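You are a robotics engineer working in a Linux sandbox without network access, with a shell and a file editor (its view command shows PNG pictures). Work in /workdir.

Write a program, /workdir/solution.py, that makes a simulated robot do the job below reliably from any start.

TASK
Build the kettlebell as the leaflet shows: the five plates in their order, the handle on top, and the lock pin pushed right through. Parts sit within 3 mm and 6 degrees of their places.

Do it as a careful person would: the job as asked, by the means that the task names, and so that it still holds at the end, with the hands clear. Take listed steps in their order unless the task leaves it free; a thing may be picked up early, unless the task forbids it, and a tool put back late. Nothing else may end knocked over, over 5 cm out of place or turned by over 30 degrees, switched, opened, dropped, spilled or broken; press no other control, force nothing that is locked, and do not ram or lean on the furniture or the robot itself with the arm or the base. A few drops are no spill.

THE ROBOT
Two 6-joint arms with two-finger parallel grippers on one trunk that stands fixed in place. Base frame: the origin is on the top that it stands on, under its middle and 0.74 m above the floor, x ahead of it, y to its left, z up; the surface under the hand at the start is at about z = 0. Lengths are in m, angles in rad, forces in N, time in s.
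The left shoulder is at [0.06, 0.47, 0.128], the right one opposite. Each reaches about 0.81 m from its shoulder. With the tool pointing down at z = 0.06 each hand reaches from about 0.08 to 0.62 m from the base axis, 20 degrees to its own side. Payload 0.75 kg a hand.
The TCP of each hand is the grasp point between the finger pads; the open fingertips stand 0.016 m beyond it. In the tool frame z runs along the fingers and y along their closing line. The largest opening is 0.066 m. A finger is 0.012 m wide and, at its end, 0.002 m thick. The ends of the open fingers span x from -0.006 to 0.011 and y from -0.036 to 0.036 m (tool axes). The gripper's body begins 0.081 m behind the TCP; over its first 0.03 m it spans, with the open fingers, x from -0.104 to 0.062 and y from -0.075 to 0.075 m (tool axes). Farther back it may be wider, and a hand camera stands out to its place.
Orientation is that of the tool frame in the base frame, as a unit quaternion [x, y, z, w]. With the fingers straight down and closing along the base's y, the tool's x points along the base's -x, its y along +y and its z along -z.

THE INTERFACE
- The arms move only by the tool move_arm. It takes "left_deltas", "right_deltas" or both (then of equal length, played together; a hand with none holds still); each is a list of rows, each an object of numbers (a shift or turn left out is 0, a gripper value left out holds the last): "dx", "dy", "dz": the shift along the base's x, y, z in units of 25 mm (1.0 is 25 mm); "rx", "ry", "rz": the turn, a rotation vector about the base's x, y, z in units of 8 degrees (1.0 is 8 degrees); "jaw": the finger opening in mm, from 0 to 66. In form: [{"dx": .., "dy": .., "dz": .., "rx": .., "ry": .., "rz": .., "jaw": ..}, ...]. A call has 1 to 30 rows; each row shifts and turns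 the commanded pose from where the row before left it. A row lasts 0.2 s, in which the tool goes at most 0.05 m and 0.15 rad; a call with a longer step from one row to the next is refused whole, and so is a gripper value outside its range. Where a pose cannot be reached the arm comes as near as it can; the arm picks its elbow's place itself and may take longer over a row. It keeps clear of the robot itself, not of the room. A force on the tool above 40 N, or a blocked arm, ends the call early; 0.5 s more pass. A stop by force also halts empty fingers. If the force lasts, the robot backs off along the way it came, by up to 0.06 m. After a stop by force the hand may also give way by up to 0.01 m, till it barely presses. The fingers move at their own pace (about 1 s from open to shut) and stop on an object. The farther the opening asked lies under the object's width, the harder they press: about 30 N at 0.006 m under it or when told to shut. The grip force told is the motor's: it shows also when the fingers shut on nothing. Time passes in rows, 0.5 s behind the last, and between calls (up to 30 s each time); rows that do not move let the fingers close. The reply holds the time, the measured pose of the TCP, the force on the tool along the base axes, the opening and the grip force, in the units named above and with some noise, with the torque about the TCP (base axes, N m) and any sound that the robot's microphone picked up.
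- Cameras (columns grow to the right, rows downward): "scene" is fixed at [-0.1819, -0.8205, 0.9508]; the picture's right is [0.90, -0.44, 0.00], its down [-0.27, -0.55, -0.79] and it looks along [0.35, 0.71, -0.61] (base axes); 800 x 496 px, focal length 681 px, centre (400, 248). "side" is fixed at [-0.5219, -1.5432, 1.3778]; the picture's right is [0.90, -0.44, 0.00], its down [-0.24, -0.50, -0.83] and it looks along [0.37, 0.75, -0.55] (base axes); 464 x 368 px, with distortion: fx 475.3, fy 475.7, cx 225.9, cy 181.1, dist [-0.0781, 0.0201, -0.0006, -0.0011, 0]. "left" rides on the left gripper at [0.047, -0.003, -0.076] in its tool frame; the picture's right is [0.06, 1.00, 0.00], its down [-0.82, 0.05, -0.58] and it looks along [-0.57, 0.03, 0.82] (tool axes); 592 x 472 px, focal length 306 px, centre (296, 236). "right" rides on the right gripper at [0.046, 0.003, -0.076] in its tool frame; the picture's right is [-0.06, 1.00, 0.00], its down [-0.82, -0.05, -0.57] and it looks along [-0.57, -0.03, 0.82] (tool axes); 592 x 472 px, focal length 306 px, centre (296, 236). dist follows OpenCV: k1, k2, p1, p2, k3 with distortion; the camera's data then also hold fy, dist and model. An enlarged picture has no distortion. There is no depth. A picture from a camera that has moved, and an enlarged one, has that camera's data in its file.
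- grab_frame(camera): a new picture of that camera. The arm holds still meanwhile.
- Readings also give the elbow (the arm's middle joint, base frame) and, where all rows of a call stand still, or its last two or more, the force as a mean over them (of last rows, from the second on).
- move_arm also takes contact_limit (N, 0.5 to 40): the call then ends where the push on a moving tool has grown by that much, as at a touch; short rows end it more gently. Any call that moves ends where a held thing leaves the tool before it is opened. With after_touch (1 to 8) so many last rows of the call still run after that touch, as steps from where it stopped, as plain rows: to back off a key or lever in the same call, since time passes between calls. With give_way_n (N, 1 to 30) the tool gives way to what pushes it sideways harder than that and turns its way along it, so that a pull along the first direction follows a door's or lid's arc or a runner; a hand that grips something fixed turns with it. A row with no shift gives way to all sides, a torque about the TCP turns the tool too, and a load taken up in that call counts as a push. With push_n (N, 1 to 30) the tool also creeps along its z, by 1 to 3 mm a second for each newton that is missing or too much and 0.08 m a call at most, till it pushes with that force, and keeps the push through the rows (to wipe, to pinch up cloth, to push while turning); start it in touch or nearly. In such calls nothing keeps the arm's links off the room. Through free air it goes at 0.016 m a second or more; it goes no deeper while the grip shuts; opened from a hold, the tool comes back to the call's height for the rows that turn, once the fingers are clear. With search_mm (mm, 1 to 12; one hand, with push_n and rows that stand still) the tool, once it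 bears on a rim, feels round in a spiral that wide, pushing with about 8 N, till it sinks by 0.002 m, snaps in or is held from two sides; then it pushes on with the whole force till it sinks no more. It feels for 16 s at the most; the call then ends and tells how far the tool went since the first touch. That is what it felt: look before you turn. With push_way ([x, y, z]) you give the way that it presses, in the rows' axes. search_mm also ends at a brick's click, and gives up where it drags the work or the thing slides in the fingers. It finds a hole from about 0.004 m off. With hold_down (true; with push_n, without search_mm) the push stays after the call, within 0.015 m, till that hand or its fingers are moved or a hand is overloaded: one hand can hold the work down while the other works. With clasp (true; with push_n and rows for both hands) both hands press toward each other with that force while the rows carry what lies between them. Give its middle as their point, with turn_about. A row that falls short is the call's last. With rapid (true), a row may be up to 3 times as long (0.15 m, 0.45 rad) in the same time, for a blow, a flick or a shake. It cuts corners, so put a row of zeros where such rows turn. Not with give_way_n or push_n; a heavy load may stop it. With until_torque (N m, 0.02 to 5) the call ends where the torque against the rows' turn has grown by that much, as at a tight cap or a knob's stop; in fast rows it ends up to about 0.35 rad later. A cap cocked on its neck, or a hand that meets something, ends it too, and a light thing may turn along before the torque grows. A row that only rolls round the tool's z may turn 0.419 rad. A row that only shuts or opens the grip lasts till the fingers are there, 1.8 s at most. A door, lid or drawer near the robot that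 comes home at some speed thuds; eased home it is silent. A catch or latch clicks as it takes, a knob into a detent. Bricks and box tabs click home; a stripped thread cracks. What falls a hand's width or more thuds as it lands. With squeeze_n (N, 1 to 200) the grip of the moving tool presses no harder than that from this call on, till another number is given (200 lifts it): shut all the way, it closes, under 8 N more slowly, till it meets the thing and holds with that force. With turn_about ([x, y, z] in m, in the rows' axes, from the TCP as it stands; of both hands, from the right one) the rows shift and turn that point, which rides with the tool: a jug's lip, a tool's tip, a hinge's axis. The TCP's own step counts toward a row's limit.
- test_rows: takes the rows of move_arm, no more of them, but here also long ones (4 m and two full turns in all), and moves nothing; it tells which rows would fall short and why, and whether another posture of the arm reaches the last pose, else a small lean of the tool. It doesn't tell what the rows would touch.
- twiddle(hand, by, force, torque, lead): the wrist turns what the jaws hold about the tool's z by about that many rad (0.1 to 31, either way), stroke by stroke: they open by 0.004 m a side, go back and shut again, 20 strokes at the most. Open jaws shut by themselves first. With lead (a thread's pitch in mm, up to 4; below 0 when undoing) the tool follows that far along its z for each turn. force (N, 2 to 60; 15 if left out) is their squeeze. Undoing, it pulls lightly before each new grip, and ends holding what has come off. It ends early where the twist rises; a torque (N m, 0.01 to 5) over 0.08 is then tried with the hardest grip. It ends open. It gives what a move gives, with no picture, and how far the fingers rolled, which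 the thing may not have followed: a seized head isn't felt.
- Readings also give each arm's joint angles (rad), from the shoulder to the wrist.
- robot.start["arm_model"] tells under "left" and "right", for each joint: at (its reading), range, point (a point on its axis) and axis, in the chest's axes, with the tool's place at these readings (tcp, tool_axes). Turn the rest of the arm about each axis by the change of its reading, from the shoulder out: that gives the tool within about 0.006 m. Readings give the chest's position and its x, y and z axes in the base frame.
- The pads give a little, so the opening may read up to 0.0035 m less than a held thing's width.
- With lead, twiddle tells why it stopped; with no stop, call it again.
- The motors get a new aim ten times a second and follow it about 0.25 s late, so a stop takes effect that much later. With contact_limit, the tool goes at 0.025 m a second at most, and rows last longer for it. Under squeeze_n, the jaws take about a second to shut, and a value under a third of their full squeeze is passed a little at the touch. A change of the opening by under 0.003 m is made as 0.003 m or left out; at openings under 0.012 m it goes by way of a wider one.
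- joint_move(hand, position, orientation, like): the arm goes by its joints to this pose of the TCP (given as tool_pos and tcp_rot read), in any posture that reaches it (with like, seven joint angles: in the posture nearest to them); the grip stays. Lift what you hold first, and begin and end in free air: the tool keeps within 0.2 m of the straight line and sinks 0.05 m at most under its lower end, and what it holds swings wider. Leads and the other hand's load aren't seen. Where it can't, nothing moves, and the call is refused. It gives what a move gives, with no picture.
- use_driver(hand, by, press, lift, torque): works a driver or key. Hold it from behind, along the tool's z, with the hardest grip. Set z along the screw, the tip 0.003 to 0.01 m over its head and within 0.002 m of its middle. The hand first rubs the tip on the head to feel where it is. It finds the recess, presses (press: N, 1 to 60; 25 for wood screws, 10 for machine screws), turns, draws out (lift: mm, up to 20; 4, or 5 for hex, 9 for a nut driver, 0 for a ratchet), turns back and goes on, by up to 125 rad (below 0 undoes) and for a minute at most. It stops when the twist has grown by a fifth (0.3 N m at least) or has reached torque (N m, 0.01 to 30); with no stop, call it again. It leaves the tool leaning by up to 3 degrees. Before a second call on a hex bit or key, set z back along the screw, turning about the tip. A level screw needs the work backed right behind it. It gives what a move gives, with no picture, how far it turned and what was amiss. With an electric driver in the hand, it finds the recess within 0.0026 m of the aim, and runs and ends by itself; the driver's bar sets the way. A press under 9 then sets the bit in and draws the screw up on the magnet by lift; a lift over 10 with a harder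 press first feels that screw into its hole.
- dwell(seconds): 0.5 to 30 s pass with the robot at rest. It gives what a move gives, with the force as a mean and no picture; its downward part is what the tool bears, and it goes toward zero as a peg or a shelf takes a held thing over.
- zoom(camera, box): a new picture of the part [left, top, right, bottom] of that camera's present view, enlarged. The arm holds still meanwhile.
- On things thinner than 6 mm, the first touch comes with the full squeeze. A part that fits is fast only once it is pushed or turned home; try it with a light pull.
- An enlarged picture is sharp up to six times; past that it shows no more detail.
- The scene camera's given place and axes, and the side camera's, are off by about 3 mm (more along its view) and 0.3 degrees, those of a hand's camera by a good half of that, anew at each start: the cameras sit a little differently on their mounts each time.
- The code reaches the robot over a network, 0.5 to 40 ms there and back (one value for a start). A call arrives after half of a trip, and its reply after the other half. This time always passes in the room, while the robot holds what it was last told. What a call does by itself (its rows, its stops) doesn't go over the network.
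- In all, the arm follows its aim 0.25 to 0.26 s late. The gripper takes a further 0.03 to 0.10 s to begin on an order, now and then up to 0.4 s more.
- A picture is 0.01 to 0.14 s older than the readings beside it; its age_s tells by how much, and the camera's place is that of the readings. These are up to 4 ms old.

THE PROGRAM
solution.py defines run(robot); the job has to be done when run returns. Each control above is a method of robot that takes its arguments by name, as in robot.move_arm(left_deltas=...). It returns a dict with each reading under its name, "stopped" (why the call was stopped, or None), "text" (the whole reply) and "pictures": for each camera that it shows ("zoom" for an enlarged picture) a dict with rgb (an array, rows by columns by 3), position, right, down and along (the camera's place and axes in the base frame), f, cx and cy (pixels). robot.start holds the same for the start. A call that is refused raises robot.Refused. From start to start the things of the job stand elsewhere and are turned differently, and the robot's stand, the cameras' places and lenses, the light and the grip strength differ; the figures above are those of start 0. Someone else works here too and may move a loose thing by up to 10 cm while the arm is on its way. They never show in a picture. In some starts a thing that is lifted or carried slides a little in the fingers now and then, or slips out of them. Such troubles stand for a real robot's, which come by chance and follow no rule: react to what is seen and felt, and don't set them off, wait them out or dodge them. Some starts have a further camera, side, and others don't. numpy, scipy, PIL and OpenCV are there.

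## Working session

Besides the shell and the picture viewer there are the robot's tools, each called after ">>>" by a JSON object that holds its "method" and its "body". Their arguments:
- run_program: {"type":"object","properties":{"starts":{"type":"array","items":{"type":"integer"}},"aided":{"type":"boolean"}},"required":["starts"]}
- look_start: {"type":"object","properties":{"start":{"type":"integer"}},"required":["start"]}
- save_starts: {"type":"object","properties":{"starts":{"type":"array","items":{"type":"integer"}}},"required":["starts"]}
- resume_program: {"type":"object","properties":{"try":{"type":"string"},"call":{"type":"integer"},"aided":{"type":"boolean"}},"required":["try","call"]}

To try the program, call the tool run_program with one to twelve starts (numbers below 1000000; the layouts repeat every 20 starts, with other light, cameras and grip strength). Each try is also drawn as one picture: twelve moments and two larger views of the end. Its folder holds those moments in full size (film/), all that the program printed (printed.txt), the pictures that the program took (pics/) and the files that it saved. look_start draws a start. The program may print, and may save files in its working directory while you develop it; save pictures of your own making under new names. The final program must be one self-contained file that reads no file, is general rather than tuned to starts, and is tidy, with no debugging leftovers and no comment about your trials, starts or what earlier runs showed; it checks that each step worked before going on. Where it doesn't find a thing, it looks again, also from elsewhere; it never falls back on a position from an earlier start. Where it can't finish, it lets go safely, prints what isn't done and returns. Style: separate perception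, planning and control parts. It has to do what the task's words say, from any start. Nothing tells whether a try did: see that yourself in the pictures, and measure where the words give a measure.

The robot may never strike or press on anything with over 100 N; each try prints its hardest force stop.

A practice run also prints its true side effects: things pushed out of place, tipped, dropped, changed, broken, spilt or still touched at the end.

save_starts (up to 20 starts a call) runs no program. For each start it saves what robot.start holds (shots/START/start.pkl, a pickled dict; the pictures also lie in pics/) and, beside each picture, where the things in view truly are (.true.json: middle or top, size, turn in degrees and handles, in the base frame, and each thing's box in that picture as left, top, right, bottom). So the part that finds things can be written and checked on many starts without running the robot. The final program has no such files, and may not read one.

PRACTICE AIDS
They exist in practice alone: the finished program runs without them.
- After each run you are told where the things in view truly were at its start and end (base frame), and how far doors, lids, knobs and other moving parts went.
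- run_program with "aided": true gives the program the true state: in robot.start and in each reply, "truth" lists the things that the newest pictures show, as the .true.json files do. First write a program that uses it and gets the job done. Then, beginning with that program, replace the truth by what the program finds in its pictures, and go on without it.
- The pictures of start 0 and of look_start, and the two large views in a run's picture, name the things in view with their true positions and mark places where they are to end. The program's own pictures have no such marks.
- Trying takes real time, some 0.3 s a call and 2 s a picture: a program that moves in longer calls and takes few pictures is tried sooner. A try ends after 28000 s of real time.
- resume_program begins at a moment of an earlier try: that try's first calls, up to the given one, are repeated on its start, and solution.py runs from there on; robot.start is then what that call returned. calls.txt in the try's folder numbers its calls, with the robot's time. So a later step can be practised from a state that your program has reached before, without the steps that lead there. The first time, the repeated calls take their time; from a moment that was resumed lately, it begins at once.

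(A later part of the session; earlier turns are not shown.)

```bash
cd /workdir && cat src/f_plan.py
```

```text
# ----------------------------------------------------------------------------------------------
# Planning: keeping clear of things
# ----------------------------------------------------------------------------------------------

CRUISE_HEIGHT = 135 * MM  # above every loose part
FREE_GAP = 15 * MM
MOST_MOMENT = 1.16  # kg m that a shoulder lifts


def skin(shape, spacing):
    """Points spread over a shape's surface, the outermost one of each cell of a grid."""
    points = []
    for solid in shape.solids:
        for a, b, c in solid.vertices[ConvexHull(solid.vertices).simplices]:
            n = int(np.linalg.norm([b - a, c - a, c - b], axis=1).max() / spacing * 1.5) + 1
            points += [a + (b - a) * i / n + (c - a) * j / n for i in range(n + 1) for j in range(n + 1 - i)]
    points = np.array(points)
    points = points[np.argsort(-np.linalg.norm(points - points.mean(axis=0), axis=1))]
    return points[np.unique(np.round(points / spacing), axis=0, return_index=True)[1]]


@functools.lru_cache(maxsize=None)
def hand_skin(opening_mm):
    """Points on the hand in the tool frame, and the room that each needs: little at the fingertips."""
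    points = np.vstack([skin(finger_shape(opening_mm * MM), 9 * MM), skin(PALM, 16 * MM)])
    return points, np.interp(-points[:, 2], (0, 80 * MM, 200 * MM), (1 * MM, 6 * MM, 12 * MM))


@functools.lru_cache(maxsize=None)
def part_skin(kind):
    return skin(SHAPES[kind], 10 * MM)


def key_points(kind):
    """The points of a part that a watching camera has to see: of the handle its block, of the pin its shaft."""
    points = part_skin(kind)
    return points[points[:, 0] > 20 * MM] if kind == "pin" else points[points[:, 2] < 30 * MM]


def clearance(kind, frame, obstacles):
    """How far a part at that pose is from the nearest of some (shape, pose) pairs."""
    return min(solid.distance(apply(inv(place) @ frame, part_skin(kind))).min()
               for shape, place in obstacles for solid in shape.solids)


def limbs(chain, q):
    """Upper arm and forearm as (from, to, radius)."""
    shoulder, elbow, _, wrist = apply(chain.root(), chain.linkage(q + chain.errors[6:12])[2][1:5])
    return (shoulder, elbow, 60 * MM), (elbow, wrist, 42 * MM)


def arm_bodies(chain, q, opening):
    """The whole arm as (shape, pose) pairs, to keep clear of or to tell what it hides."""
    solids = []
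    for start, end, radius in limbs(chain, q):
        way = unit(end - start)
        solids.append(Solid(np.vstack([circle(start - way * radius * 0.7, way, radius, 8),
                                       circle(end + way * radius * 0.7, way, radius, 8)])))
    tool = chain.true_tool(q)
    return [(Shape(solids), np.eye(4)), (PALM, tool), (finger_shape(opening), tool)]


class Space:
    """Tells how much room one arm has, with its fingers open so far and with its load."""

    def __init__(self, chain, obstacles, opening=OPEN, load=None):
        self.chain = chain
        self.points, self.needs = hand_skin(round(opening / MM))
        if load is not None:
            carried = apply(load.frame, part_skin(load.kind))
            self.points, self.needs = np.vstack([self.points, carried]), np.r_[self.needs, np.zeros(len(carried))]
        self.solids = [(solid, inv(frame)) for shape, frame in obstacles for solid in shape.solids]
        self.middles = np.array([apply(inv(into), solid.middle) for solid, into in self.solids])
        self.radii = np.array([solid.radius for solid, _ in self.solids])

    def gap(self, q, enough=30 * MM):
        """The least spare room, counted up to `enough`; below zero something is too near."""
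        (_, _, thick), (elbow, wrist, thin) = limbs(self.chain, q)
        points = np.vstack([apply(self.chain.true_tool(q), self.points), np.linspace(elbow, wrist, 8)])
        needs = np.r_[self.needs, thick, np.full(7, thin)]
        least = min(enough, (points[:, 2] - needs).min())
        near = cdist(self.middles, points) - self.radii[:, None] - needs < least
        for index in np.flatnonzero(near.any(axis=1)):
            solid, into = self.solids[index]
            least = min(least, (solid.distance(apply(into, points[near[index]])) - needs[near[index]]).min())
        return least

    def line(self, start, end, seed=None):
        """Joint readings along a straight line of the tool, or None where it is out of reach or blocked."""
        path = straight(self.chain, start, end, seed, 12 * MM)
        return path if path is not None and all(self.gap(q, 1 * MM) > 0 for q in path) else None

    def toll(self, corners, least):
        """The cost of a way through these joint readings; infinite where it leaves less room than `least`."""
        path = through(self.chain, corners, 20 * MM)
        tools = [self.chain.true_tool(q) for q in path]
        steps = np.diff([tool[:3, 3] for tool in tools], axis=0)
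        lows = np.array([apply(tool, self.points)[:, 2].min() for tool in tools[1:]])
        for q, tool in zip(path, tools):
            from_ends = min(sum(gap_between(tool, end) * np.array([1, 0.1])) for end in (tools[0], tools[-1]))
            if self.gap(q) < min(FREE_GAP, least + from_ends / 5):
                return np.inf
        low_flight = np.linalg.norm(steps[:, :2], axis=1) @ np.clip((CRUISE_HEIGHT - lows) / (20 * MM), 0, 1)
        return np.linalg.norm(steps, axis=1).sum() + 0.1 * np.abs(np.diff(path, axis=0)).max(axis=1).sum() + 6 * low_flight

    def raised(self, q, height):
        """The posture with the hand that much higher: straight up where that is easy, else by the shoulder."""
        above = self.chain.reach(shifted(self.chain.true_tool(q), Z * height), q)
        if above is not None and above[2] > 0.9:
            return above
        swung = q + np.array([0, -1, 0, 0, 1, 0]) * height / 0.5
        return np.clip(swung, self.chain.limits[:, 0] + 0.05, self.chain.limits[:, 1] - 0.05)

    def route(self, start, goal):
        """Joint readings to pass through on a free way to the goal, or None."""
        least = min(self.gap(start), self.gap(goal)) - 2 * MM
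        heights = (0, 0.05, 0.11, 0.2)
        ways = [[start, self.raised(start, up), self.raised(goal, down), goal]
                for up, down in sorted(itertools.product(heights, heights), key=sum)]
        folded = [np.r_[q[0], -0.35, 1.75, 0, 1.6, q[5]] for q in (start, goal)]
        detours = [[way[0], way[1], *middle, way[2], way[3]] for way in ways[::5]
                   for middle in (folded[:1], folded[1:], folded)]
        for choice in (ways, detours):
            tolls = [self.toll(way, least) for way in choice]
            if np.isfinite(min(tolls)):
                return choice[int(np.argmin(tolls))][1:]
        return None


def straight(chain, start, end, seed=None, spacing=5 * MM):
    """Joint readings that take the tool straight from one pose to another, or None."""
    step = step_between(start, end)
    count = int(np.ceil(max(np.linalg.norm(step[:3]), 0.2 * np.linalg.norm(step[3:]), 1e-9) / spacing))
    path = []
    for share in np.linspace(0, 1, count + 1):
        seed = chain.reach(nudged(start, step * share), seed)
        if seed is None:
            return None
        path.append(seed)
    return path


def sweep(chain, start, end):
    """A bound on how far the hand goes between two joint readings, its turn included."""
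    return np.abs(end - start) @ np.array([0.5, 0.5, 0.4, 0.2, 0.2, 0.15]) / 1.5


def through(chain, corners, spacing):
    """Joint readings from corner to corner, about `spacing` apart."""
    path = [corners[0]]
    for start, end in zip(corners, corners[1:]):
        path += list(np.linspace(start, end, int(np.ceil(sweep(chain, start, end) / spacing)) + 1)[1:])
    return np.array(path if len(path) > 1 else path * 2)


# ----------------------------------------------------------------------------------------------
# Planning: how to take a part and where to put it
# ----------------------------------------------------------------------------------------------

DOWN = pose(rotation=np.diag([-1.0, 1.0, -1.0]))
WIDTHS = {**dict.fromkeys(PLATE_LENGTHS, 56 * MM), "handle": 25 * MM, "pin": 22 * MM}
APPROACH, LIFT, RETREAT = 60 * MM, 45 * MM, 45 * MM
BLOCK_HALF_WIDTH = 28 * MM


def opening_for(kind):
    return min(OPEN, WIDTHS[kind] + 22 * MM)


def plate_grasp(lean):
    height = (3 + 6 * np.cos(lean) + 6.5 * abs(np.sin(lean))) * MM
    return pose(Z * height) @ spin(Y, lean) @ DOWN @ pose(-Z * 10 * MM)


def drag_grasps():
    """(cost, tool pose) pairs that hold a plate well enough to drag it: also off its middle or askew."""
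    askew = ((0, 0), (6, 2.5), (-6, 2.5), (12, 0), (-12, 0))
    return [((lean * DEG) ** 2 + (along / 80) ** 2 + (roll / 20) ** 2,
             pose(np.array([along, 0, rise]) * MM) @ spin(X, roll * DEG) @ plate_grasp(lean * DEG))
            for along, lean, (roll, rise) in itertools.product((0, -35, 35), range(-45, 46, 15), askew)]


def grasps(kind):
    """(cost, tool pose in the part's frame) pairs, the best first."""
    found = []
    if kind in PLATE_LENGTHS:
        found = [(lean ** 2, plate_grasp(lean)) for lean in np.arange(-48, 49, 8) * DEG]
    elif kind == "handle":
        for lean, roll in itertools.product(np.arange(-60, 61, 15) * DEG, np.arange(-100, 101, 20) * DEG):
            found.append((lean ** 2 + roll ** 2,
                          pose(Z * BAR_HEIGHT) @ spin(X, roll) @ spin(Y, lean) @ DOWN @ pose(-Z * 5 * MM)))
    else:
        for lean, flip in itertools.product(np.array([12, 20, 30, 40, 50, 65]) * DEG, (0, np.pi)):
            found.append(((lean - 45 * DEG) ** 2, pose(-X * 16 * MM) @ spin(Y, -lean) @ spin(Z, flip) @ DOWN
                          @ pose(-Z * 9 * MM)))
    return sorted(found, key=lambda pair: pair[0])


@dataclass
class Seat:
    """Where a part goes. It gets there along `way`, by a run-up and then `depth` along the post or hole."""
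    frame: np.ndarray
    way: np.ndarray
    depth: float
    run_up: float

    def before(self, distance):
        return shifted(self.frame, -self.way * distance)

    @property
    def entrance(self):
        return self.before(self.depth + self.run_up)

    def remaining(self, frame):
        return (self.frame[:3, 3] - frame[:3, 3]) @ self.way

    def guides(self, frame):
        """Whether a part at that pose is already on the post or in the hole."""
        remaining = self.remaining(frame)
        return remaining < self.depth - 2 * MM and gap_between(self.before(remaining), frame)[0] < 8 * MM

    def holds(self, kind, frame):
        """Whether a part at that pose is home."""
        distance, angle = gap_between(self.nearest(kind, frame).frame, frame)
        return abs(self.remaining(frame)) < 2.3 * MM and distance < 3.5 * MM and angle < 5.5 * DEG

    def nearest(self, kind, frame):
        """This seat, turned as near to a part's pose as the part's symmetry allows."""
        if kind == "pin":
            axis = np.cross(frame[:3, 0], self.frame[:3, 0])
            swing = unit(axis) * np.arctan2(np.linalg.norm(axis), frame[:3, 0] @ self.frame[:3, 0])
            return replace(self, frame=pose(self.frame[:3, 3], turn(swing) @ frame[:3, :3]))
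        return replace(self, frame=most_alike(kind, self.frame, frame))


def seat_for(step, base):
    """The seat of the part that comes at this step of ORDER."""
    height = BASE_TOP + min(step, ORDER.index("handle")) * PLATE_THICKNESS
    if ORDER[step] != "pin":
        return Seat(base @ pose(Z * height), -Z, POST_TOP - height, 25 * MM)
    across = base[:3, 1] * np.sign(base[0, 1])
    middle = apply(base, Z * (height + CROSS_HOLE))
    frame = pose(middle - across * BLOCK_HALF_WIDTH, np.c_[across, np.cross(Z, across), Z])
    return Seat(frame, across, SHAFT_LENGTH, 12 * MM)


def spare_seats(kind, rest, near, obstacles):
    """Free places on the table for a part that rests in a certain way: near a point and between the arms first."""
    places = [np.array([x, y, 0]) for x in np.arange(0.14, 0.5, 0.03) for y in np.arange(-0.36, 0.37, 0.03)]
    for place in sorted(places, key=lambda place: np.linalg.norm(place - near) + 2 * abs(place[1])):
        for yaw in np.array([0, 90, 45, -45]) * DEG:
            frame = standing(*place[:2], yaw) @ rest
            if clearance(kind, frame, obstacles) > 30 * MM:
                yield Seat(frame, -Z, 0.0, LIFT)


def table_stance(kind):
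    return stance(kind, pitch=7 if kind == "pin" else 0)


@dataclass
class Transfer:
    """A way for one hand to take a part and put it on a seat, or to drag it."""
    hand: str
    thing: Thing
    source: np.ndarray  # the part's frame where it lies
    grasp: np.ndarray   # the tool in that frame
    cost: float
    seat: Seat = None
    pull: np.ndarray = None


def awkwardness(chain, path):
    """A cost for postures in which the arm is stretched, its wrist is straight or its forearm rolled."""
    return max(0.02 / (chain.ease(q) + 0.05) + 0.05 * q[3] ** 2 + 3 * max(0.0, 1.1 - q[2]) ** 2 for q in path)


def strain(chain, path, kind):
    """The cost of carrying a part through these postures; infinite where the shoulder can't lift it."""
    spare = MOST_MOMENT - max(chain.moment(q, MASSES[kind]) for q in (path[0], path[-1]))
    return awkwardness(chain, path) + 40 * max(0.0, 0.1 - spare) ** 2 if spare > 0 else np.inf


def pick_cost(space, kind, tool):
    paths = [space.line(tool, end) for end in (tool @ pose(-Z * APPROACH), shifted(tool, Z * LIFT))]
    if any(path is None for path in paths):
        return np.inf
    return strain(space.chain, paths[1], kind) + 0.002 / (space.gap(paths[0][1]) + 2 * MM)


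def place_cost(space, kind, seat, grasp):
    tool = seat.before(4 * MM) @ grasp
    way_in = space.line(seat.entrance @ grasp, tool)
    way_out = way_in and space.line(tool, tool @ pose(-Z * RETREAT), way_in[-1])
    if way_out is None:
        return np.inf
    return strain(space.chain, way_in, kind) + 0.002 / (min(map(space.gap, way_in[:-1])) + 2 * MM)


def best_seat(space, kind, seat, grasp):
    """(cost, seat) for the best of the alike ways to seat a part that is held by this grasp."""
    seats = [replace(seat, frame=frame) for frame in likenesses(kind, seat.frame)]
    return min(((place_cost(space, kind, alike, grasp), alike) for alike in seats), key=lambda pair: pair[0])


def best_pick(space, thing, grasp):
    """(cost, frame) for the best of the alike ways to pick a thing up by this grasp."""
    picks = [(pick_cost(space, thing.kind, frame @ grasp), frame) for frame in likenesses(thing.kind, thing.frame)]
    return min(picks, key=lambda pair: pair[0])


def spaces_round(thing, chains, obstacles):
    return {hand: Space(chain, obstacles[hand] + [thing.body], opening_for(thing.kind)) for hand, chain in chains.items()}


def plan_transfer(chains, obstacles, thing, seat):
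    """The best way to bring a thing to its seat in one grasp, or None. obstacles: for each hand."""
    best = Transfer("", thing, thing.frame, np.eye(4), np.inf)
    for hand, at_source in spaces_round(thing, chains, obstacles).items():
        at_seat = Space(chains[hand], obstacles[hand], opening_for(thing.kind))
        for cost, grasp in grasps(thing.kind):
            if cost >= best.cost:
                break
            picking, source = best_pick(at_source, thing, grasp)
            if cost + picking < best.cost:
                placing, target = best_seat(at_seat, thing.kind, seat, grasp)
                if cost + picking + placing < best.cost:
                    best = Transfer(hand, thing, source, grasp, cost + picking + placing, target)
    return best if np.isfinite(best.cost) else None


def lifting_cost(chains, obstacles, thing):
    return min(cost + best_pick(space, thing, grasp)[0]
               for space in spaces_round(thing, chains, obstacles).values() for cost, grasp in grasps(thing.kind))


def plan_relay(chains, obstacles, thing, seat):
    """A transfer to a free place from which another grasp or the other hand gets the thing to its seat."""
    if np.isinf(lifting_cost(chains, obstacles, thing)):
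        return None
    around, relays = [body for bodies in obstacles.values() for body in bodies], []
    for spare in itertools.islice(spare_seats(thing.kind, table_stance(thing.kind), thing.place, around), 0, 150, 3):
        onward = plan_transfer(chains, obstacles, Thing(thing.kind, spare.frame), seat)
        first = onward and plan_transfer(chains, obstacles, thing, spare)
        if first:
            relays.append(replace(first, cost=first.cost + onward.cost))
        if len(relays) == 6:
            break
    return min(relays, key=lambda relay: relay.cost, default=None)


def free_pulls(thing, obstacles):
    """Shifts along the table, the shortest first, that take a part clear of things and not into any."""
    least = min(clearance(thing.kind, thing.frame, obstacles), 5 * MM) - 1.5 * MM
    for length, way in itertools.product(np.arange(30, 151, 20) * MM, ALL_ROUND):
        pull = turn(Z * way) @ X * length
        gaps = [clearance(thing.kind, shifted(thing.frame, pull * share), obstacles) for share in np.linspace(0, 1, 7)]
        if min(gaps) > least and gaps[-1] > 10 * MM:
            yield pull


def plan_drag(chains, obstacles, thing, seat):
    """A pull along the table that brings a plate to where a hand lifts it with ease, or None."""
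    if thing.kind not in PLATE_LENGTHS or seat.guides(thing.frame):
        return None
    holds = []
    for (hand, space), (cost, grasp), source in itertools.product(
            spaces_round(thing, chains, obstacles).items(), drag_grasps(), likenesses(thing.kind, thing.frame)):
        path = space.line(source @ grasp, source @ grasp @ pose(-Z * APPROACH))
        if path is not None:
            cost += awkwardness(space.chain, path) + 0.002 / (space.gap(path[1]) + 2 * MM)
            holds.append(Transfer(hand, thing, source, grasp, cost))
    best = Transfer("", thing, thing.frame, np.eye(4), np.inf)
    for pull in free_pulls(thing, obstacles["left"] + obstacles["right"]) if holds else ():
        cost = 5 * np.linalg.norm(pull)
        cost += lifting_cost(chains, obstacles, Thing(thing.kind, standing(*(thing.place + pull)[:2], heading(thing.frame))))
        for hold in sorted(holds, key=lambda hold: hold.cost):
            if cost + hold.cost >= best.cost:
                break
            space = Space(chains[hold.hand], obstacles[hold.hand], OPEN)
            end = shifted(hold.source @ hold.grasp, pull)
            if space.line(hold.source @ hold.grasp, end) and space.line(end, end @ pose(-Z * RETREAT)):
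                best = replace(hold, cost=cost + hold.cost, pull=pull)
    return best if np.isfinite(best.cost) else None


# ----------------------------------------------------------------------------------------------
# Planning: where to look from
# ----------------------------------------------------------------------------------------------

def vantages(space, target, distances):
    """Joint readings from which the hand's camera has the target in sight between the fingers."""
    chain, mount, found = space.chain, space.chain.mount, []
    outward = np.arctan2(*(target - chain.shoulder)[1::-1])
    sight = mount[:3, :3] @ unit(np.array([0, 0.1, 1]))
    for distance, pitch, side, roll in itertools.product(distances, (0, -20, 15, 30, 45), (0, -22, 22),
                                                         (0, -35, 35, -70, 70, -110, 110, 180)):
        tool = spin(Z, outward) @ spin(X, side * DEG) @ spin(Y, -pitch * DEG) @ spin(Z, roll * DEG) @ DOWN
        tool = shifted(tool, target - apply(tool, mount[:3, 3] + sight * distance))
        q = chain.reach(tool) if apply(tool, space.points)[:, 2].min() > CRUISE_HEIGHT + FREE_GAP else None
        if q is not None and chain.ease(q) > 0.1 and space.gap(q) >= 2 * FREE_GAP:
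            found.append(q)
    return found


def most_varied(postures, count):
    """Some of the postures, as unlike each other as they can be."""
    scaled, chosen = np.array(postures) * (3, 3, 3, 1.5, 1.5, 0.7), [0]
    while len(chosen) < min(count, len(postures)):
        chosen.append(int(cdist(scaled, scaled[chosen]).min(axis=1).argmax()))
    return [postures[index] for index in chosen]


def best_vantages(space, points, blockers, distances, elevation):
    """Vantages on some points, those first that look down at that angle and have least in the way."""
    target = points.mean(axis=0)

    def cost(q):
        eye = space.chain.true_camera(q)[:3, 3]
        steepness = np.arcsin(unit(eye - target)[2])
        return (abs(steepness - elevation) + 0.1 * abs(q[5]) + 0.3 * abs(q[3]) + np.linalg.norm(eye - target)
                + 2 * hidden(eye, points, blockers, 0).mean())
    return sorted(vantages(space, target, distances), key=cost)
```

```bash
cd /workdir && cat src/h_bench.py src/i_job.py
```

```text
# ----------------------------------------------------------------------------------------------
# Control: both arms at the table, getting about and looking
# ----------------------------------------------------------------------------------------------

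REST = np.array([0.25, -0.45, 1.7, 0.0, 1.7, 0.0])
CLOSE_LOOK = 8 * MM


class Bench:
    """Takes the arms round each other and the things, and keeps the inventory up to date."""

    def __init__(self, robot):
        self.robot = robot
        self.arms = {hand: Arm(robot, hand, self.take) for hand in ("left", "right")}
        self.chains = {hand: arm.chain for hand, arm in self.arms.items()}
        self.stock = Inventory([chain.shoulder for chain in self.chains.values()])
        self.scene_error = np.zeros(3)

    def take(self, reply):
        for arm in self.arms.values():
            arm.take(reply)

    def other(self, arm):
        return self.arms["right" if arm.hand == "left" else "left"]

    def nearest_first(self, place):
        return sorted(self.arms.values(), key=lambda arm: np.linalg.norm(arm.chain.shoulder - place))

    def space(self, arm, extra=()):
        other = self.other(arm)
        obstacles = [*self.stock.bodies(), *other.bodies, *([other.held.body] if other.load else []), *extra]
        return Space(arm.chain, obstacles, arm.opening, arm.load)

    def go(self, arm, goals):
        """Travels to the first of some postures to which there is a free way."""
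        for _ in range(3):
            space = self.space(arm)
            way = next(filter(None, (space.route(arm.q, q) for q in goals if q is not None)), None)
            if way is None:
                raise Setback(f"the {arm.hand} arm finds no free way")
            if not arm.travel(way):
                return
            if np.linalg.norm(arm.force) > 15:
                break
        raise Setback(f"the {arm.hand} arm was stopped on its way")

    def park(self, *arms):
        for arm in sorted(arms or self.arms.values(), key=lambda arm: -arm.tool[2, 3]):
            if np.abs(arm.q - REST).max() > 0.1:
                self.go(arm, [REST])

    def look(self, arm, points=None):
        view = arm.look(points)
        view.blockers += self.other(arm).bodies
        return view

    def look_from_afar(self):
        view = View(self.robot.grab_frame(camera="scene")["pictures"]["scene"])
        view.frame = shifted(view.frame, -self.scene_error)
        view.blockers = [body for arm in self.arms.values() for body in arm.bodies]
        return view

    def aim(self, arm, points, distances, elevation, blockers, keep_clear=()):
        """Takes a free hand's camera to where it sees some points. Tells if it got there."""
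        if arm.load is not None:
            return False
        space = self.space(arm, keep_clear)
        for q in best_vantages(space, points, blockers, distances, elevation)[:5]:
            if self.space(arm).route(arm.q, q):
                self.go(arm, [q])
                return True
        return False

    def look_at(self, place, distances=(0.27, 0.34)):
        """A view down on a place from the nearer hand that gets there, or None."""
        points = place + circle(Z * 15 * MM, Z, 30 * MM, 8)
        for arm in self.nearest_first(place):
            self.park(self.other(arm))
            if self.aim(arm, points, distances, 75 * DEG, [thing.body for thing in self.stock.kettlebell]):
                return self.look(arm)
        return None

    def look_from_the_side(self, points):
        """Views of some points on the kettlebell, one from each free hand."""
        views = []
        for arm in self.arms.values():
            self.park(self.other(arm))
            if self.aim(arm, points, (0.26, 0.32), 35 * DEG, self.stock.bodies()):
                views.append(self.look(arm))
        return views

    def sweep(self, near):
        """Views of the whole table: from afar, then from the hands, beginning near a place."""
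        self.park()
        yield self.look_from_afar()
        places = [np.array([x, y, 0]) for x in (0.1, 0.28, 0.46) for y in (-0.36, -0.12, 0.12, 0.36)]
        for place in [near * (1, 1, 0), *sorted(places, key=lambda place: np.linalg.norm(place - near))]:
            view = self.look_at(place, (0.38, 0.45))
            if view:
                yield view

    def find_base(self):
        for view in self.sweep(X * 0.3):
            guesses = candidates("base", np.eye(4), view, self.stock.bodies())
            fits = list(filter(None, (sight_base(view, guess, []) for guess in guesses)))
            if fits:
                frame = max(fits, key=lambda fit: fit.support * np.sqrt(fit.count)).frame
                return Thing("base", standing(*frame[:2, 3], heading(frame)))
        raise Setback("the kettlebell's base is nowhere to be seen")

    def take_bearings(self):
        """Finds the base, learns each arm's errors from views of it, and then finds the other things."""
        stock, chains, sightings = self.stock, list(self.chains.values()), []
        stock.base, stock.loose = None, []
        stock.base = base = self.find_base()
        stock.loose = [Thing("fence", pose(X * (base.place[0] + 0.14)))]
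        for arm in self.arms.values():
            self.park(self.other(arm))
            choice = vantages(self.space(arm), apply(base.frame, Z * 0.04), (0.2, 0.26, 0.33, 0.4))
            for q in most_varied(choice, 7) if choice else ():
                if self.space(arm).route(arm.q, q):
                    self.go(arm, [q])
                    sightings.append(Sighting(arm.chain, self.look(arm), arm.q))
                    sightings[-1].measure(base.frame)
                    base.frame = calibrate(chains, sightings, base.frame)
        for sighting in sightings:
            sighting.measure(base.frame)
        base.frame = calibrate(chains, sightings, base.frame)
        if any(sum(s.chain is chain and s.seen is not None for s in sightings) < 3 for chain in chains):
            raise Setback("the hands' cameras don't show the base well enough")
        self.park()
        scene = self.look_from_afar()
        fit = refine("base", base.frame, scene, slack=np.r_[[20 * MM] * 3, [0.2 * DEG] * 3], off_by=30 * MM)
        if fit:
            self.scene_error += fit.frame[:3, 3] - base.place
            scene.frame = shifted(scene.frame, base.place - fit.frame[:3, 3])
        stock.loose = []
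        for view in [scene] + [sighting.calibrated_view() for sighting in sightings]:
            stock.update(view)
        if not stock.of_kind("leaflet"):
            stock.loose.append(Thing("fence", pose(X * (base.place[0] + 0.29))))
        log('bearings', six(base.frame), self.scene_error * 1000, [(t.kind, six(t.frame)[[0, 1, 2, 5]], np.round(t.doubt * 1000)) for t in stock.loose])  # dev

    def find_kettlebell(self):
        """Looks where the kettlebell stands now: it may have been pushed or moved."""
        stock = self.stock
        for view in self.sweep(stock.base.place):
            base = sight_kettlebell([view], stock.kettlebell, [])
            if base is None:
                continue
            known = stock.base.frame
            stock.move_kettlebell(base)
            views = self.look_from_the_side(apply(base, part_skin("base")))
            base = sight_kettlebell(views, stock.kettlebell, []) if views else None
            moved = base is not None and np.any(np.array(gap_between(known, base)) > (1.5 * MM, 1 * DEG))
            stock.move_kettlebell(base if moved else known)
            if base is not None:
                return views
        raise Setback("the kettlebell is nowhere to be seen")

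    def find(self, kind, near):
        """The loose parts of a kind, each looked at from close by."""
        stock, views = self.stock, self.sweep(near)
        for looks in itertools.count():
            for thing in stock.of_kind(kind):
                if thing.doubt > CLOSE_LOOK and thing in stock.loose:
                    self.inspect(thing)
            if stock.of_kind(kind) and (not stock.lacks(kind) or looks > 4):
                return stock.of_kind(kind)
            view = next(views, None)
            if view is None:
                raise Setback(f"the {kind} part is nowhere to be seen")
            stock.update(view)
            log('  sweep', [(t.kind, six(t.frame)) for t in self.stock.of_kind(kind)])  # dev

    def inspect(self, thing):
        view = self.look_at(thing.place)
        if view:
            self.stock.update(view, thing)
            log('  inspect', thing.kind, six(thing.frame), [(six(t.frame), np.round(t.doubt * 1000)) for t in self.stock.of_kind(thing.kind)])  # dev

    def post_watch(self, arm, seat):
        """Brings the free hand's camera to where it sees the other hand put a part on its seat."""
        watcher, grasp = self.other(arm), inv(arm.load.frame)
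        watcher.open_to(OPEN)
        tools = (seat.before(seat.depth) @ grasp, seat.frame @ grasp, seat.frame @ grasp @ pose(-Z * RETREAT))
        postures = [q for q in (arm.chain.reach(tool) for tool in tools) if q is not None]
        working = [body for q in postures for body in arm_bodies(arm.chain, q, OPEN)]
        points = apply(seat.before(seat.depth), key_points(arm.load.kind))
        blockers = arm_bodies(arm.chain, postures[0], arm.opening) + [t.body for t in self.stock.built]
        self.aim(watcher, points, (0.26, 0.32, 0.38), 24 * DEG, blockers, working)

    def sight(self, thing, view, anchored=True, tool=None):
        stock = self.stock
        others = [other.body for other in stock.loose if other is not thing]
        anchor = sight_anchor(view, stock.kettlebell, [thing.body, *others]) if anchored else None
        if anchor and anchor.count > 80 * anchor.support > 0:
            if anchor.support < 0.4 or gap_between(anchor.frame, stock.base.frame)[0] > 4 * MM:
                raise Setback("the kettlebell isn't where it was")
        return sight_part(thing, view, anchor, stock.kettlebell, others, tool)

    def gauge(self, thing, arm, watched=True):
        """The pose of a part in or just before a hand, from its own camera and the watching one; or None."""
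        tool = arm.tool if arm.load else None
        fits = [self.sight(thing, self.look(arm), watched, tool)]
        if watched:
            guess = Thing(thing.kind, fits[0].frame if fits[0] else thing.frame)
            points = np.vstack([apply(t.frame, part_skin(t.kind)) for t in (guess, self.stock.base)])
            fits.append(self.sight(guess, self.look(self.other(arm), points), True, tool))
        return blend(fits)


# ----------------------------------------------------------------------------------------------
# Control: the job
# ----------------------------------------------------------------------------------------------

TRIES_PER_PART = 8
SIDE_STEPS = np.array([(0, 0), (0, 0), (0, 0), (1.2, 0), (-1.2, 0), (0, 1.2), (0, -1.2),
                       (1.8, 1.8), (-1.8, -1.8), (1.8, -1.8), (-1.8, 1.8)]) * MM


class Builder:
    """Puts the parts on, one after the other."""

    def __init__(self, robot):
        self.bench = Bench(robot)
        self.stock = self.bench.stock
        self.last_seen = X * 0.3

    def build(self):
        self.persist(self.bench.take_bearings)
        while len(self.stock.built) < len(ORDER):
            self.persist(functools.partial(self.add_part, len(self.stock.built)))
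        self.bench.park()

    def persist(self, action):
        for attempt in range(TRIES_PER_PART):
            try:
                if attempt:
                    self.clear_hands()
                return action()
            except Setback as setback:
                print(f"Setback: {setback}.")
                log(f"SETBACK: {setback}.")  # dev
                last = setback
        raise last

    def add_part(self, step):
        kind, seat = ORDER[step], seat_for(step, self.stock.base.frame)
        log('STEP', step, kind)  # dev
        for _ in range(3):
            plan = self.plan(self.bench.find(kind, self.last_seen), seat)
            arm = self.bench.arms[plan.hand]
            log('  plan', plan.hand, round(plan.cost, 2), 'source', six(plan.source), 'grasp', six(plan.grasp), 'depth', plan.seat.depth)  # dev
            self.take(arm, plan)
            if plan.seat.depth > 0:
                return self.fit(arm, seat)
            self.set_down(arm, [plan.seat])
        raise Setback(f"the {kind} part doesn't get within reach of its seat")

    def plan(self, things, seat):
        bench = self.bench
        for planner in (plan_transfer, plan_relay):
            plans = []
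            for thing in things:
                obstacles = {hand: self.stock.bodies(thing) + arm_bodies(bench.other(arm).chain, REST, OPEN)
                             for hand, arm in bench.arms.items()}
                plans.append(planner(bench.chains, obstacles, thing, seat))
            if any(plans):
                return min(filter(None, plans), key=lambda plan: plan.cost)
        for thing in things:
            thing.doubt = np.inf
        raise Setback(f"no hand can take the {things[0].kind} part as it lies")

    def take(self, arm, plan):
        """Closes in on a part, looking again at each stage, and grips it."""
        bench, thing, source = self.bench, plan.thing, plan.source
        self.last_seen, thing.doubt = thing.place, np.inf
        bench.park(bench.other(arm))
        arm.open_to(opening_for(thing.kind))
        bench.go(arm, [arm.chain.reach(source @ plan.grasp @ pose(-Z * APPROACH))])
        for stages in ((45 * MM, 28 * MM), (14 * MM, 5 * MM, 0), ()):
            fit = refine(thing.kind, source, bench.look(arm), self.stock.bodies(thing), 2 * GRIP_SLACK, 8 * MM)
            log('    hover', fit and (st6(step_between(source, fit.frame)), round(fit.support, 2), fit.count))  # dev
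            if fit is None or np.any(np.array(gap_between(fit.frame, source)) > ((12 * MM, 12 * DEG) if stages else (4 * MM, 8 * DEG))):
                raise Setback(f"the {thing.kind} part isn't where it was")
            source = fit.frame
            for back in stages:
                stopped = arm.glide(source @ plan.grasp @ pose(-Z * back), 5 * MM, contact_limit=25)
                log('    down', round(back * 1000), st6(step_between(source @ plan.grasp @ pose(-Z * back), arm.tool)), arm.force)  # dev
                if stopped and back > 5 * MM:
                    raise Setback(f"the {arm.hand} hand met something on its way to the {thing.kind} part")
        if (inv(source @ plan.grasp) @ arm.tool)[2, 3] < -1.5 * MM:
            arm.glide(source @ plan.grasp, contact_limit=15)
        arm.grip()
        log('    grip', arm.opening, st6(step_between(source @ plan.grasp, arm.tool)), arm.force)  # dev
        if abs(arm.opening - WIDTHS[thing.kind] + 1 * MM) > 4 * MM:
            raise Setback(f"the {arm.hand} hand didn't get hold of the {thing.kind} part")
        self.stock.loose.remove(thing)
        arm.load = Thing(thing.kind, inv(arm.tool) @ source)
        if not plan.seat.guides(source):
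            arm.glide(shifted(arm.tool, Z * LIFT))
        self.gauge_load(arm, watched=False)

    def gauge_load(self, arm, watched=True):
        frame = self.bench.gauge(arm.held, arm, watched)
        log('    gauge', None if frame is None else st6(step_between(arm.held.frame, frame)))  # dev
        if frame is not None:
            arm.load.frame = inv(arm.tool) @ frame

    def carry(self, arm, seats):
        """Brings the load to the entrance of the first of some seats that this grasp serves for."""
        kind, bench = arm.load.kind, self.bench
        space = Space(arm.chain, self.stock.bodies() + bench.other(arm).bodies, opening_for(kind))
        for seat in seats:
            cost, seat = best_seat(space, kind, seat, inv(arm.load.frame))
            if np.isfinite(cost):
                bench.go(arm, [arm.chain.reach(seat.entrance @ inv(arm.load.frame))])
                return seat
        raise Setback(f"the {kind} part can't be put down as it is held")

    def fit(self, arm, seat):
        """Puts the load on its seat, lets go and checks that it sits there."""
        kind = arm.load.kind
        seat = seat.nearest(kind, arm.held.frame) if seat.guides(arm.held.frame) else self.carry(arm, [seat])
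        self.bench.post_watch(arm, seat)
        self.insert(arm, seat)
        thing = self.release(arm)
        frame = self.bench.gauge(thing, arm)
        if frame is None:
            raise Setback(f"the {kind} part doesn't show on its seat")
        distance, angle = gap_between(seat.nearest(kind, frame).frame, frame)
        log('  SEATED', kind, st6(step_between(seat.frame, frame)))  # dev
        if distance > 2.3 * MM or angle > 4.5 * DEG:
            raise Setback(f"the {kind} part doesn't sit right")
        self.stock.loose.remove(thing)
        self.stock.built.append(Thing(kind, frame))

    def insert(self, arm, seat):
        """Lines the load up by sight and slides it home; where it catches, draws back and tries again."""
        sideways = np.array([axis for axis in seat.frame[:3, :3].T if abs(axis @ seat.way) < 0.5])
        for side_step in SIDE_STEPS:
            self.gauge_load(arm)
            if self.slide(arm, replace(seat, frame=shifted(seat.frame, side_step @ sideways))):
                return
            self.withdraw(arm, seat)
        raise Setback(f"the {arm.load.kind} part doesn't go on")

    def withdraw(self, arm, seat):
        back = seat.remaining(seat.entrance) - seat.remaining(arm.held.frame)
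        arm.glide(shifted(arm.tool, -seat.way * back), 4 * MM)

    def slide(self, arm, seat):
        """Moves the load along the seat's way in short steps till something resists. Tells if it is home."""
        aim, free = seat.remaining(arm.held.frame), []
        while aim > -12 * MM:
            clear = aim - seat.depth
            aim -= 4 * MM if clear > -14 * MM or aim < 14 * MM else 10 * MM
            stopped = arm.glide(seat.before(aim) @ inv(arm.load.frame), 3 * MM, touching=clear < 6 * MM)
            if 4 * MM < clear <= 8 * MM:
                self.gauge_load(arm)
            resistance = -arm.force @ seat.way
            log('    in', round(aim * 1000), round((aim - seat.depth) * 1000), st6(step_between(seat.before(aim), arm.held.frame)), arm.force, arm.opening)  # dev
            if stopped or (len(free) >= 2 and clear < 4 * MM and resistance > np.median(free[-4:]) + (25 if arm.load.kind == 'pin' and aim < 20 * MM else 7)):
                break
            free.append(resistance)
        return seat.remaining(arm.held.frame) < 2.5 * MM

    def release(self, arm):
        """Eases off, opens the fingers and draws them back. Gives the part, entered as a loose one."""
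        arm.glide(arm.tool, touching=True)
        thing, arm.load = replace(arm.held, doubt=np.inf), None
        self.stock.loose.append(thing)
        self.last_seen = thing.place
        arm.open_to(opening_for(thing.kind))
        arm.glide(arm.tool @ pose(-Z * RETREAT), 5 * MM)
        return thing

    def set_down(self, arm, seats):
        self.slide(arm, self.carry(arm, seats))
        self.release(arm)

    def clear_hands(self):
        """Puts down what is held and takes both hands away."""
        for arm in self.bench.arms.values():
            if arm.load is not None:
                self.bench.park(self.bench.other(arm))
                self.gauge_load(arm, watched=False)
                spare = spare_seats(arm.load.kind, arm.held.place, self.stock.bodies())
                self.set_down(arm, itertools.islice(spare, 200))
            else:
                arm.open_to(min(OPEN, arm.opening + 22 * MM))
            if self.bench.space(arm).gap(arm.q) < FREE_GAP:
                arm.glide(arm.tool @ pose(-Z * RETREAT))
        self.bench.park()


def run(robot):
    LOG.append(open('out.txt', 'w', buffering=1))  # dev
    builder = Builder(robot)
    try:
        builder.build()
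        print("The kettlebell is built.")
    except Setback as setback:
        print(f"Not done: {setback}. Still missing: {', '.join(ORDER[len(builder.stock.built):])}.")
        try:
            builder.clear_hands()
        except Setback as further:
            print(f"The hands aren't clear: {further}.")
```

```bash
cd /workdir && cat dev/build.py dev/lib.py dev/tplan.py dev/tinv.py dev/ed.py; ls runs | tail -20
```

```text
import glob,sys
extra=sys.argv[1:]
s=''.join(open(f).read() for f in sorted(glob.glob('/workdir/src/*.py'))).rstrip('\n')+'\n'
for f in extra: s+='\n\n'+open(f).read()
open('/workdir/solution.py','w').write(s)
import glob, json, pickle, sys, os
for _f in sorted(glob.glob('/workdir/src/*.py')): exec(compile(open(_f).read(),_f,'exec'))
sys.path.insert(0,'/workdir/dev')
from mont import mont
np.set_printoptions(precision=2,suppress=True,linewidth=170)
def loadpic(path):
    d=json.load(open(path.replace('.png','.json'))); d={k:(np.array(v) if isinstance(v,list) else v) for k,v in d.items()}
    d['rgb']=cv2.imread(path)[:,:,::-1].copy(); return d
def draw(view,items,scale=1,gain=1.0,blockers=(),im=None):
    if im is None:
        im=(255*(view.rgb[:,:,::-1]/255)**gain).astype(np.uint8); im=cv2.resize(im,None,fx=scale,fy=scale,interpolation=cv2.INTER_CUBIC)
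    for i,(s,T) in enumerate(items):
        o=outline_of(s,T,view,[x for j,x in enumerate(items) if j!=i]+list(blockers))
        for u in view.project(apply(T,o.points)): cv2.circle(im,(int((u[0]*scale-.5)*16),int((u[1]*scale-.5)*16)),14,(255,0,255),-1,cv2.LINE_AA,4)
    return im
def truth(i):
    T={}
    for f in glob.glob(f'/workdir/shots/{i%20}/pics/*.true.json'):
        for t in json.load(open(f))['things']: T[(t['name'],tuple(t['centre']))]=t
    return list(T.values())
def six(T): return np.r_[T[:3,3]*1000,np.degrees(rotvec(T))]
def tool_of(r,hand): return pose(r[hand+'_tool_pos'],Rotation.from_quat(r[hand+'_tcp_rot']).as_matrix())
def world_items(s):
    out=[]
    for t in truth(s):
        n=t['name']; k=n.split()[0] if 'plate' in n else n.split()[-1]
        if k=='leaflet': continue
        if k=='pin': out.append([k,pose(t['centre'],turn(-Y*13*DEG))@pose((-0.017,0,0))]); continue
        out.append([k,standing(*t['centre'][:2],np.radians(t['yaw']))])
    return out
def hullmask(view,shape,T):
    m=np.zeros(view.rgb.shape[:2],np.uint8); ys,xs=np.mgrid[0:m.shape[0]:2,0:m.shape[1]:2]
    P=view.frame[:3,3]+view.rays(np.c_[xs.ravel(),ys.ravel()]+.5)
    return cv2.resize(hidden(view,P,[(shape,T)],0).reshape(xs.shape).astype(np.uint8),m.shape[::-1])
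exec(open('/workdir/dev/lib.py').read())
import time
def layout(s):
    W=[Thing(k,T) for k,T in world_items(s)]
    W+=[Thing('leaflet',standing(*t['centre'][:2],np.radians(t['yaw']+90))@pose((-.096,0,0))) for t in truth(s) if t['name']=='leaflet']
    return W
def desc(p,chains):
    c=chains[p.hand]; q=c.reach(p.source@p.grasp); q2=c.reach(p.seat.entrance@p.grasp)
    return f'{p.hand[0]} {p.cost:.2f} t{tilt_of(p.seat.frame@p.grasp@DOWN)/DEG:.0f} e{q[2]/DEG:.0f}/{q2[2]/DEG:.0f}'
if __name__=='__main__':
  for s in range(int(sys.argv[1]),20,2):
    st=pickle.load(open(f'shots/{s}/start.pkl','rb')); W=layout(s)
    chains={h:Chain(st['arm_model'][h],pose(st['chest position'])) for h in('left','right')}
    base=[t for t in W if t.kind=='base'][0]
    fix=[Thing('trunk',np.eye(4))]+[Thing('pedestal',pose((.06,y,0))) for y in(.47,-.47)]+[Thing('cradle',pose(t.place*(1,1,0))) for t in W if t.kind=='pin']
    line=f'{s} {base.place[:2]}'; t0=time.time()
    for step,k in enumerate(ORDER):
        seat=seat_for(step,base.frame)
        for planner in (plan_transfer,plan_relay):
            c=[]
            for t in W:
                if t.kind==k and t.place[2]<.02:
                    ob=[o.body for o in W+fix if o is not t]
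                    obs={h:ob+arm_bodies(chains['left' if h=='right' else 'right'],REST,OPEN) for h in chains}
                    c.append((planner(chains,obs,t,seat),t))
            p,t=min(c,key=lambda a:a[0].cost if a[0] else 99)
            if p: break
        if p is None: line+=f' | {k} NONE {t.place[:2]}'
        else: line+=f' | {k[:2]} '+(f'RELAY{p.seat.frame[:2,3]} ' if planner is plan_relay else '')+desc(p,chains)
        t.frame=seat.frame
    print(line,'%.0fs'%(time.time()-t0),flush=True)
exec(open('/workdir/dev/lib.py').read())
import time
class R: pass
def mkview(d):
    F=d['frame']; return View(dict(right=F[:3,0],down=F[:3,1],along=F[:3,2],position=F[:3,3],f=d['f'],cx=d['centre'][0],cy=d['centre'][1],rgb=d['rgb']))
def truth_all(s):
    W=[Thing(k,T) for k,T in world_items(s)]
    W+=[Thing('leaflet',standing(*t['centre'][:2],np.radians(t['yaw']+90))@pose((-.096,0,0))) for t in truth(s) if t['name']=='leaflet']
    return W
def report(I,W):
    out=[]
    for t in I.loose:
        c=[w for w in W if w.kind==t.kind]
        if not c: out.append(f'{t.kind[:3]}?{t.place[:2]}'); continue
        w=min(c,key=lambda w:np.linalg.norm(w.place-t.place)); d,a=gap_between(most_alike(t.kind,t.frame,w.frame),w.frame)
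        out.append(f'{t.kind[:3]} {d*1000:.0f}/{a/DEG:.0f}')
    return ' | '.join(out)
def load(s):
    D=pickle.load(open(f'runs/012_start{s}/views.pkl','rb')); sc=pickle.load(open(f'runs/012_start{s}/scene.pkl','rb'))[0]
    r=R(); r.start=pickle.load(open(f'shots/{s}/start.pkl','rb')); arms=[Arm(r,h) for h in('left','right')]
    for a,q,e in zip(arms,sc['q'],D['errors']): a.q=q; a.chain.errors=e
    scene=mkview(sc); scene.blockers=[b for a in arms for b in a.bodies]
    V=[]
    for d in D['views']:
        v=mkview(d); v.blockers=[(finger_shape(OPEN),d['tool'])]+arms[1-d['arm']].bodies; V.append(v)
    return D,arms,scene,V
if __name__=='__main__':
  for s in map(int,sys.argv[1:]):
    D,arms,scene,V=load(s); W=truth_all(s)
    I=Inventory([a.chain.shoulder for a in arms]); I.base=Thing('base',D['base'])
    t=time.time(); I.update(scene); print(s,'scene',report(I,W),'%.1fs'%(time.time()-t))
    for v in V:
        t=time.time(); I.update(v); print('    ',report(I,W),'%.1fs'%(time.time()-t))
def sub(f,a,b,n=1):
    f='/workdir/src/'+f if '/' not in f else f
    s=open(f).read(); assert s.count(a)>=1,(f,a); open(f,'w').write(s.replace(a,b) if n==0 else s.replace(a,b,n))
012_start5
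012_start7
012_start8
013_start0
014_start0
015_start0
016_start0
016_start3
017_start0
017_start9
018_start0
019_start12
019_start4
020_start12
020_start4
020_start7
021_start17
021_start2
021_start6
022_start8
```

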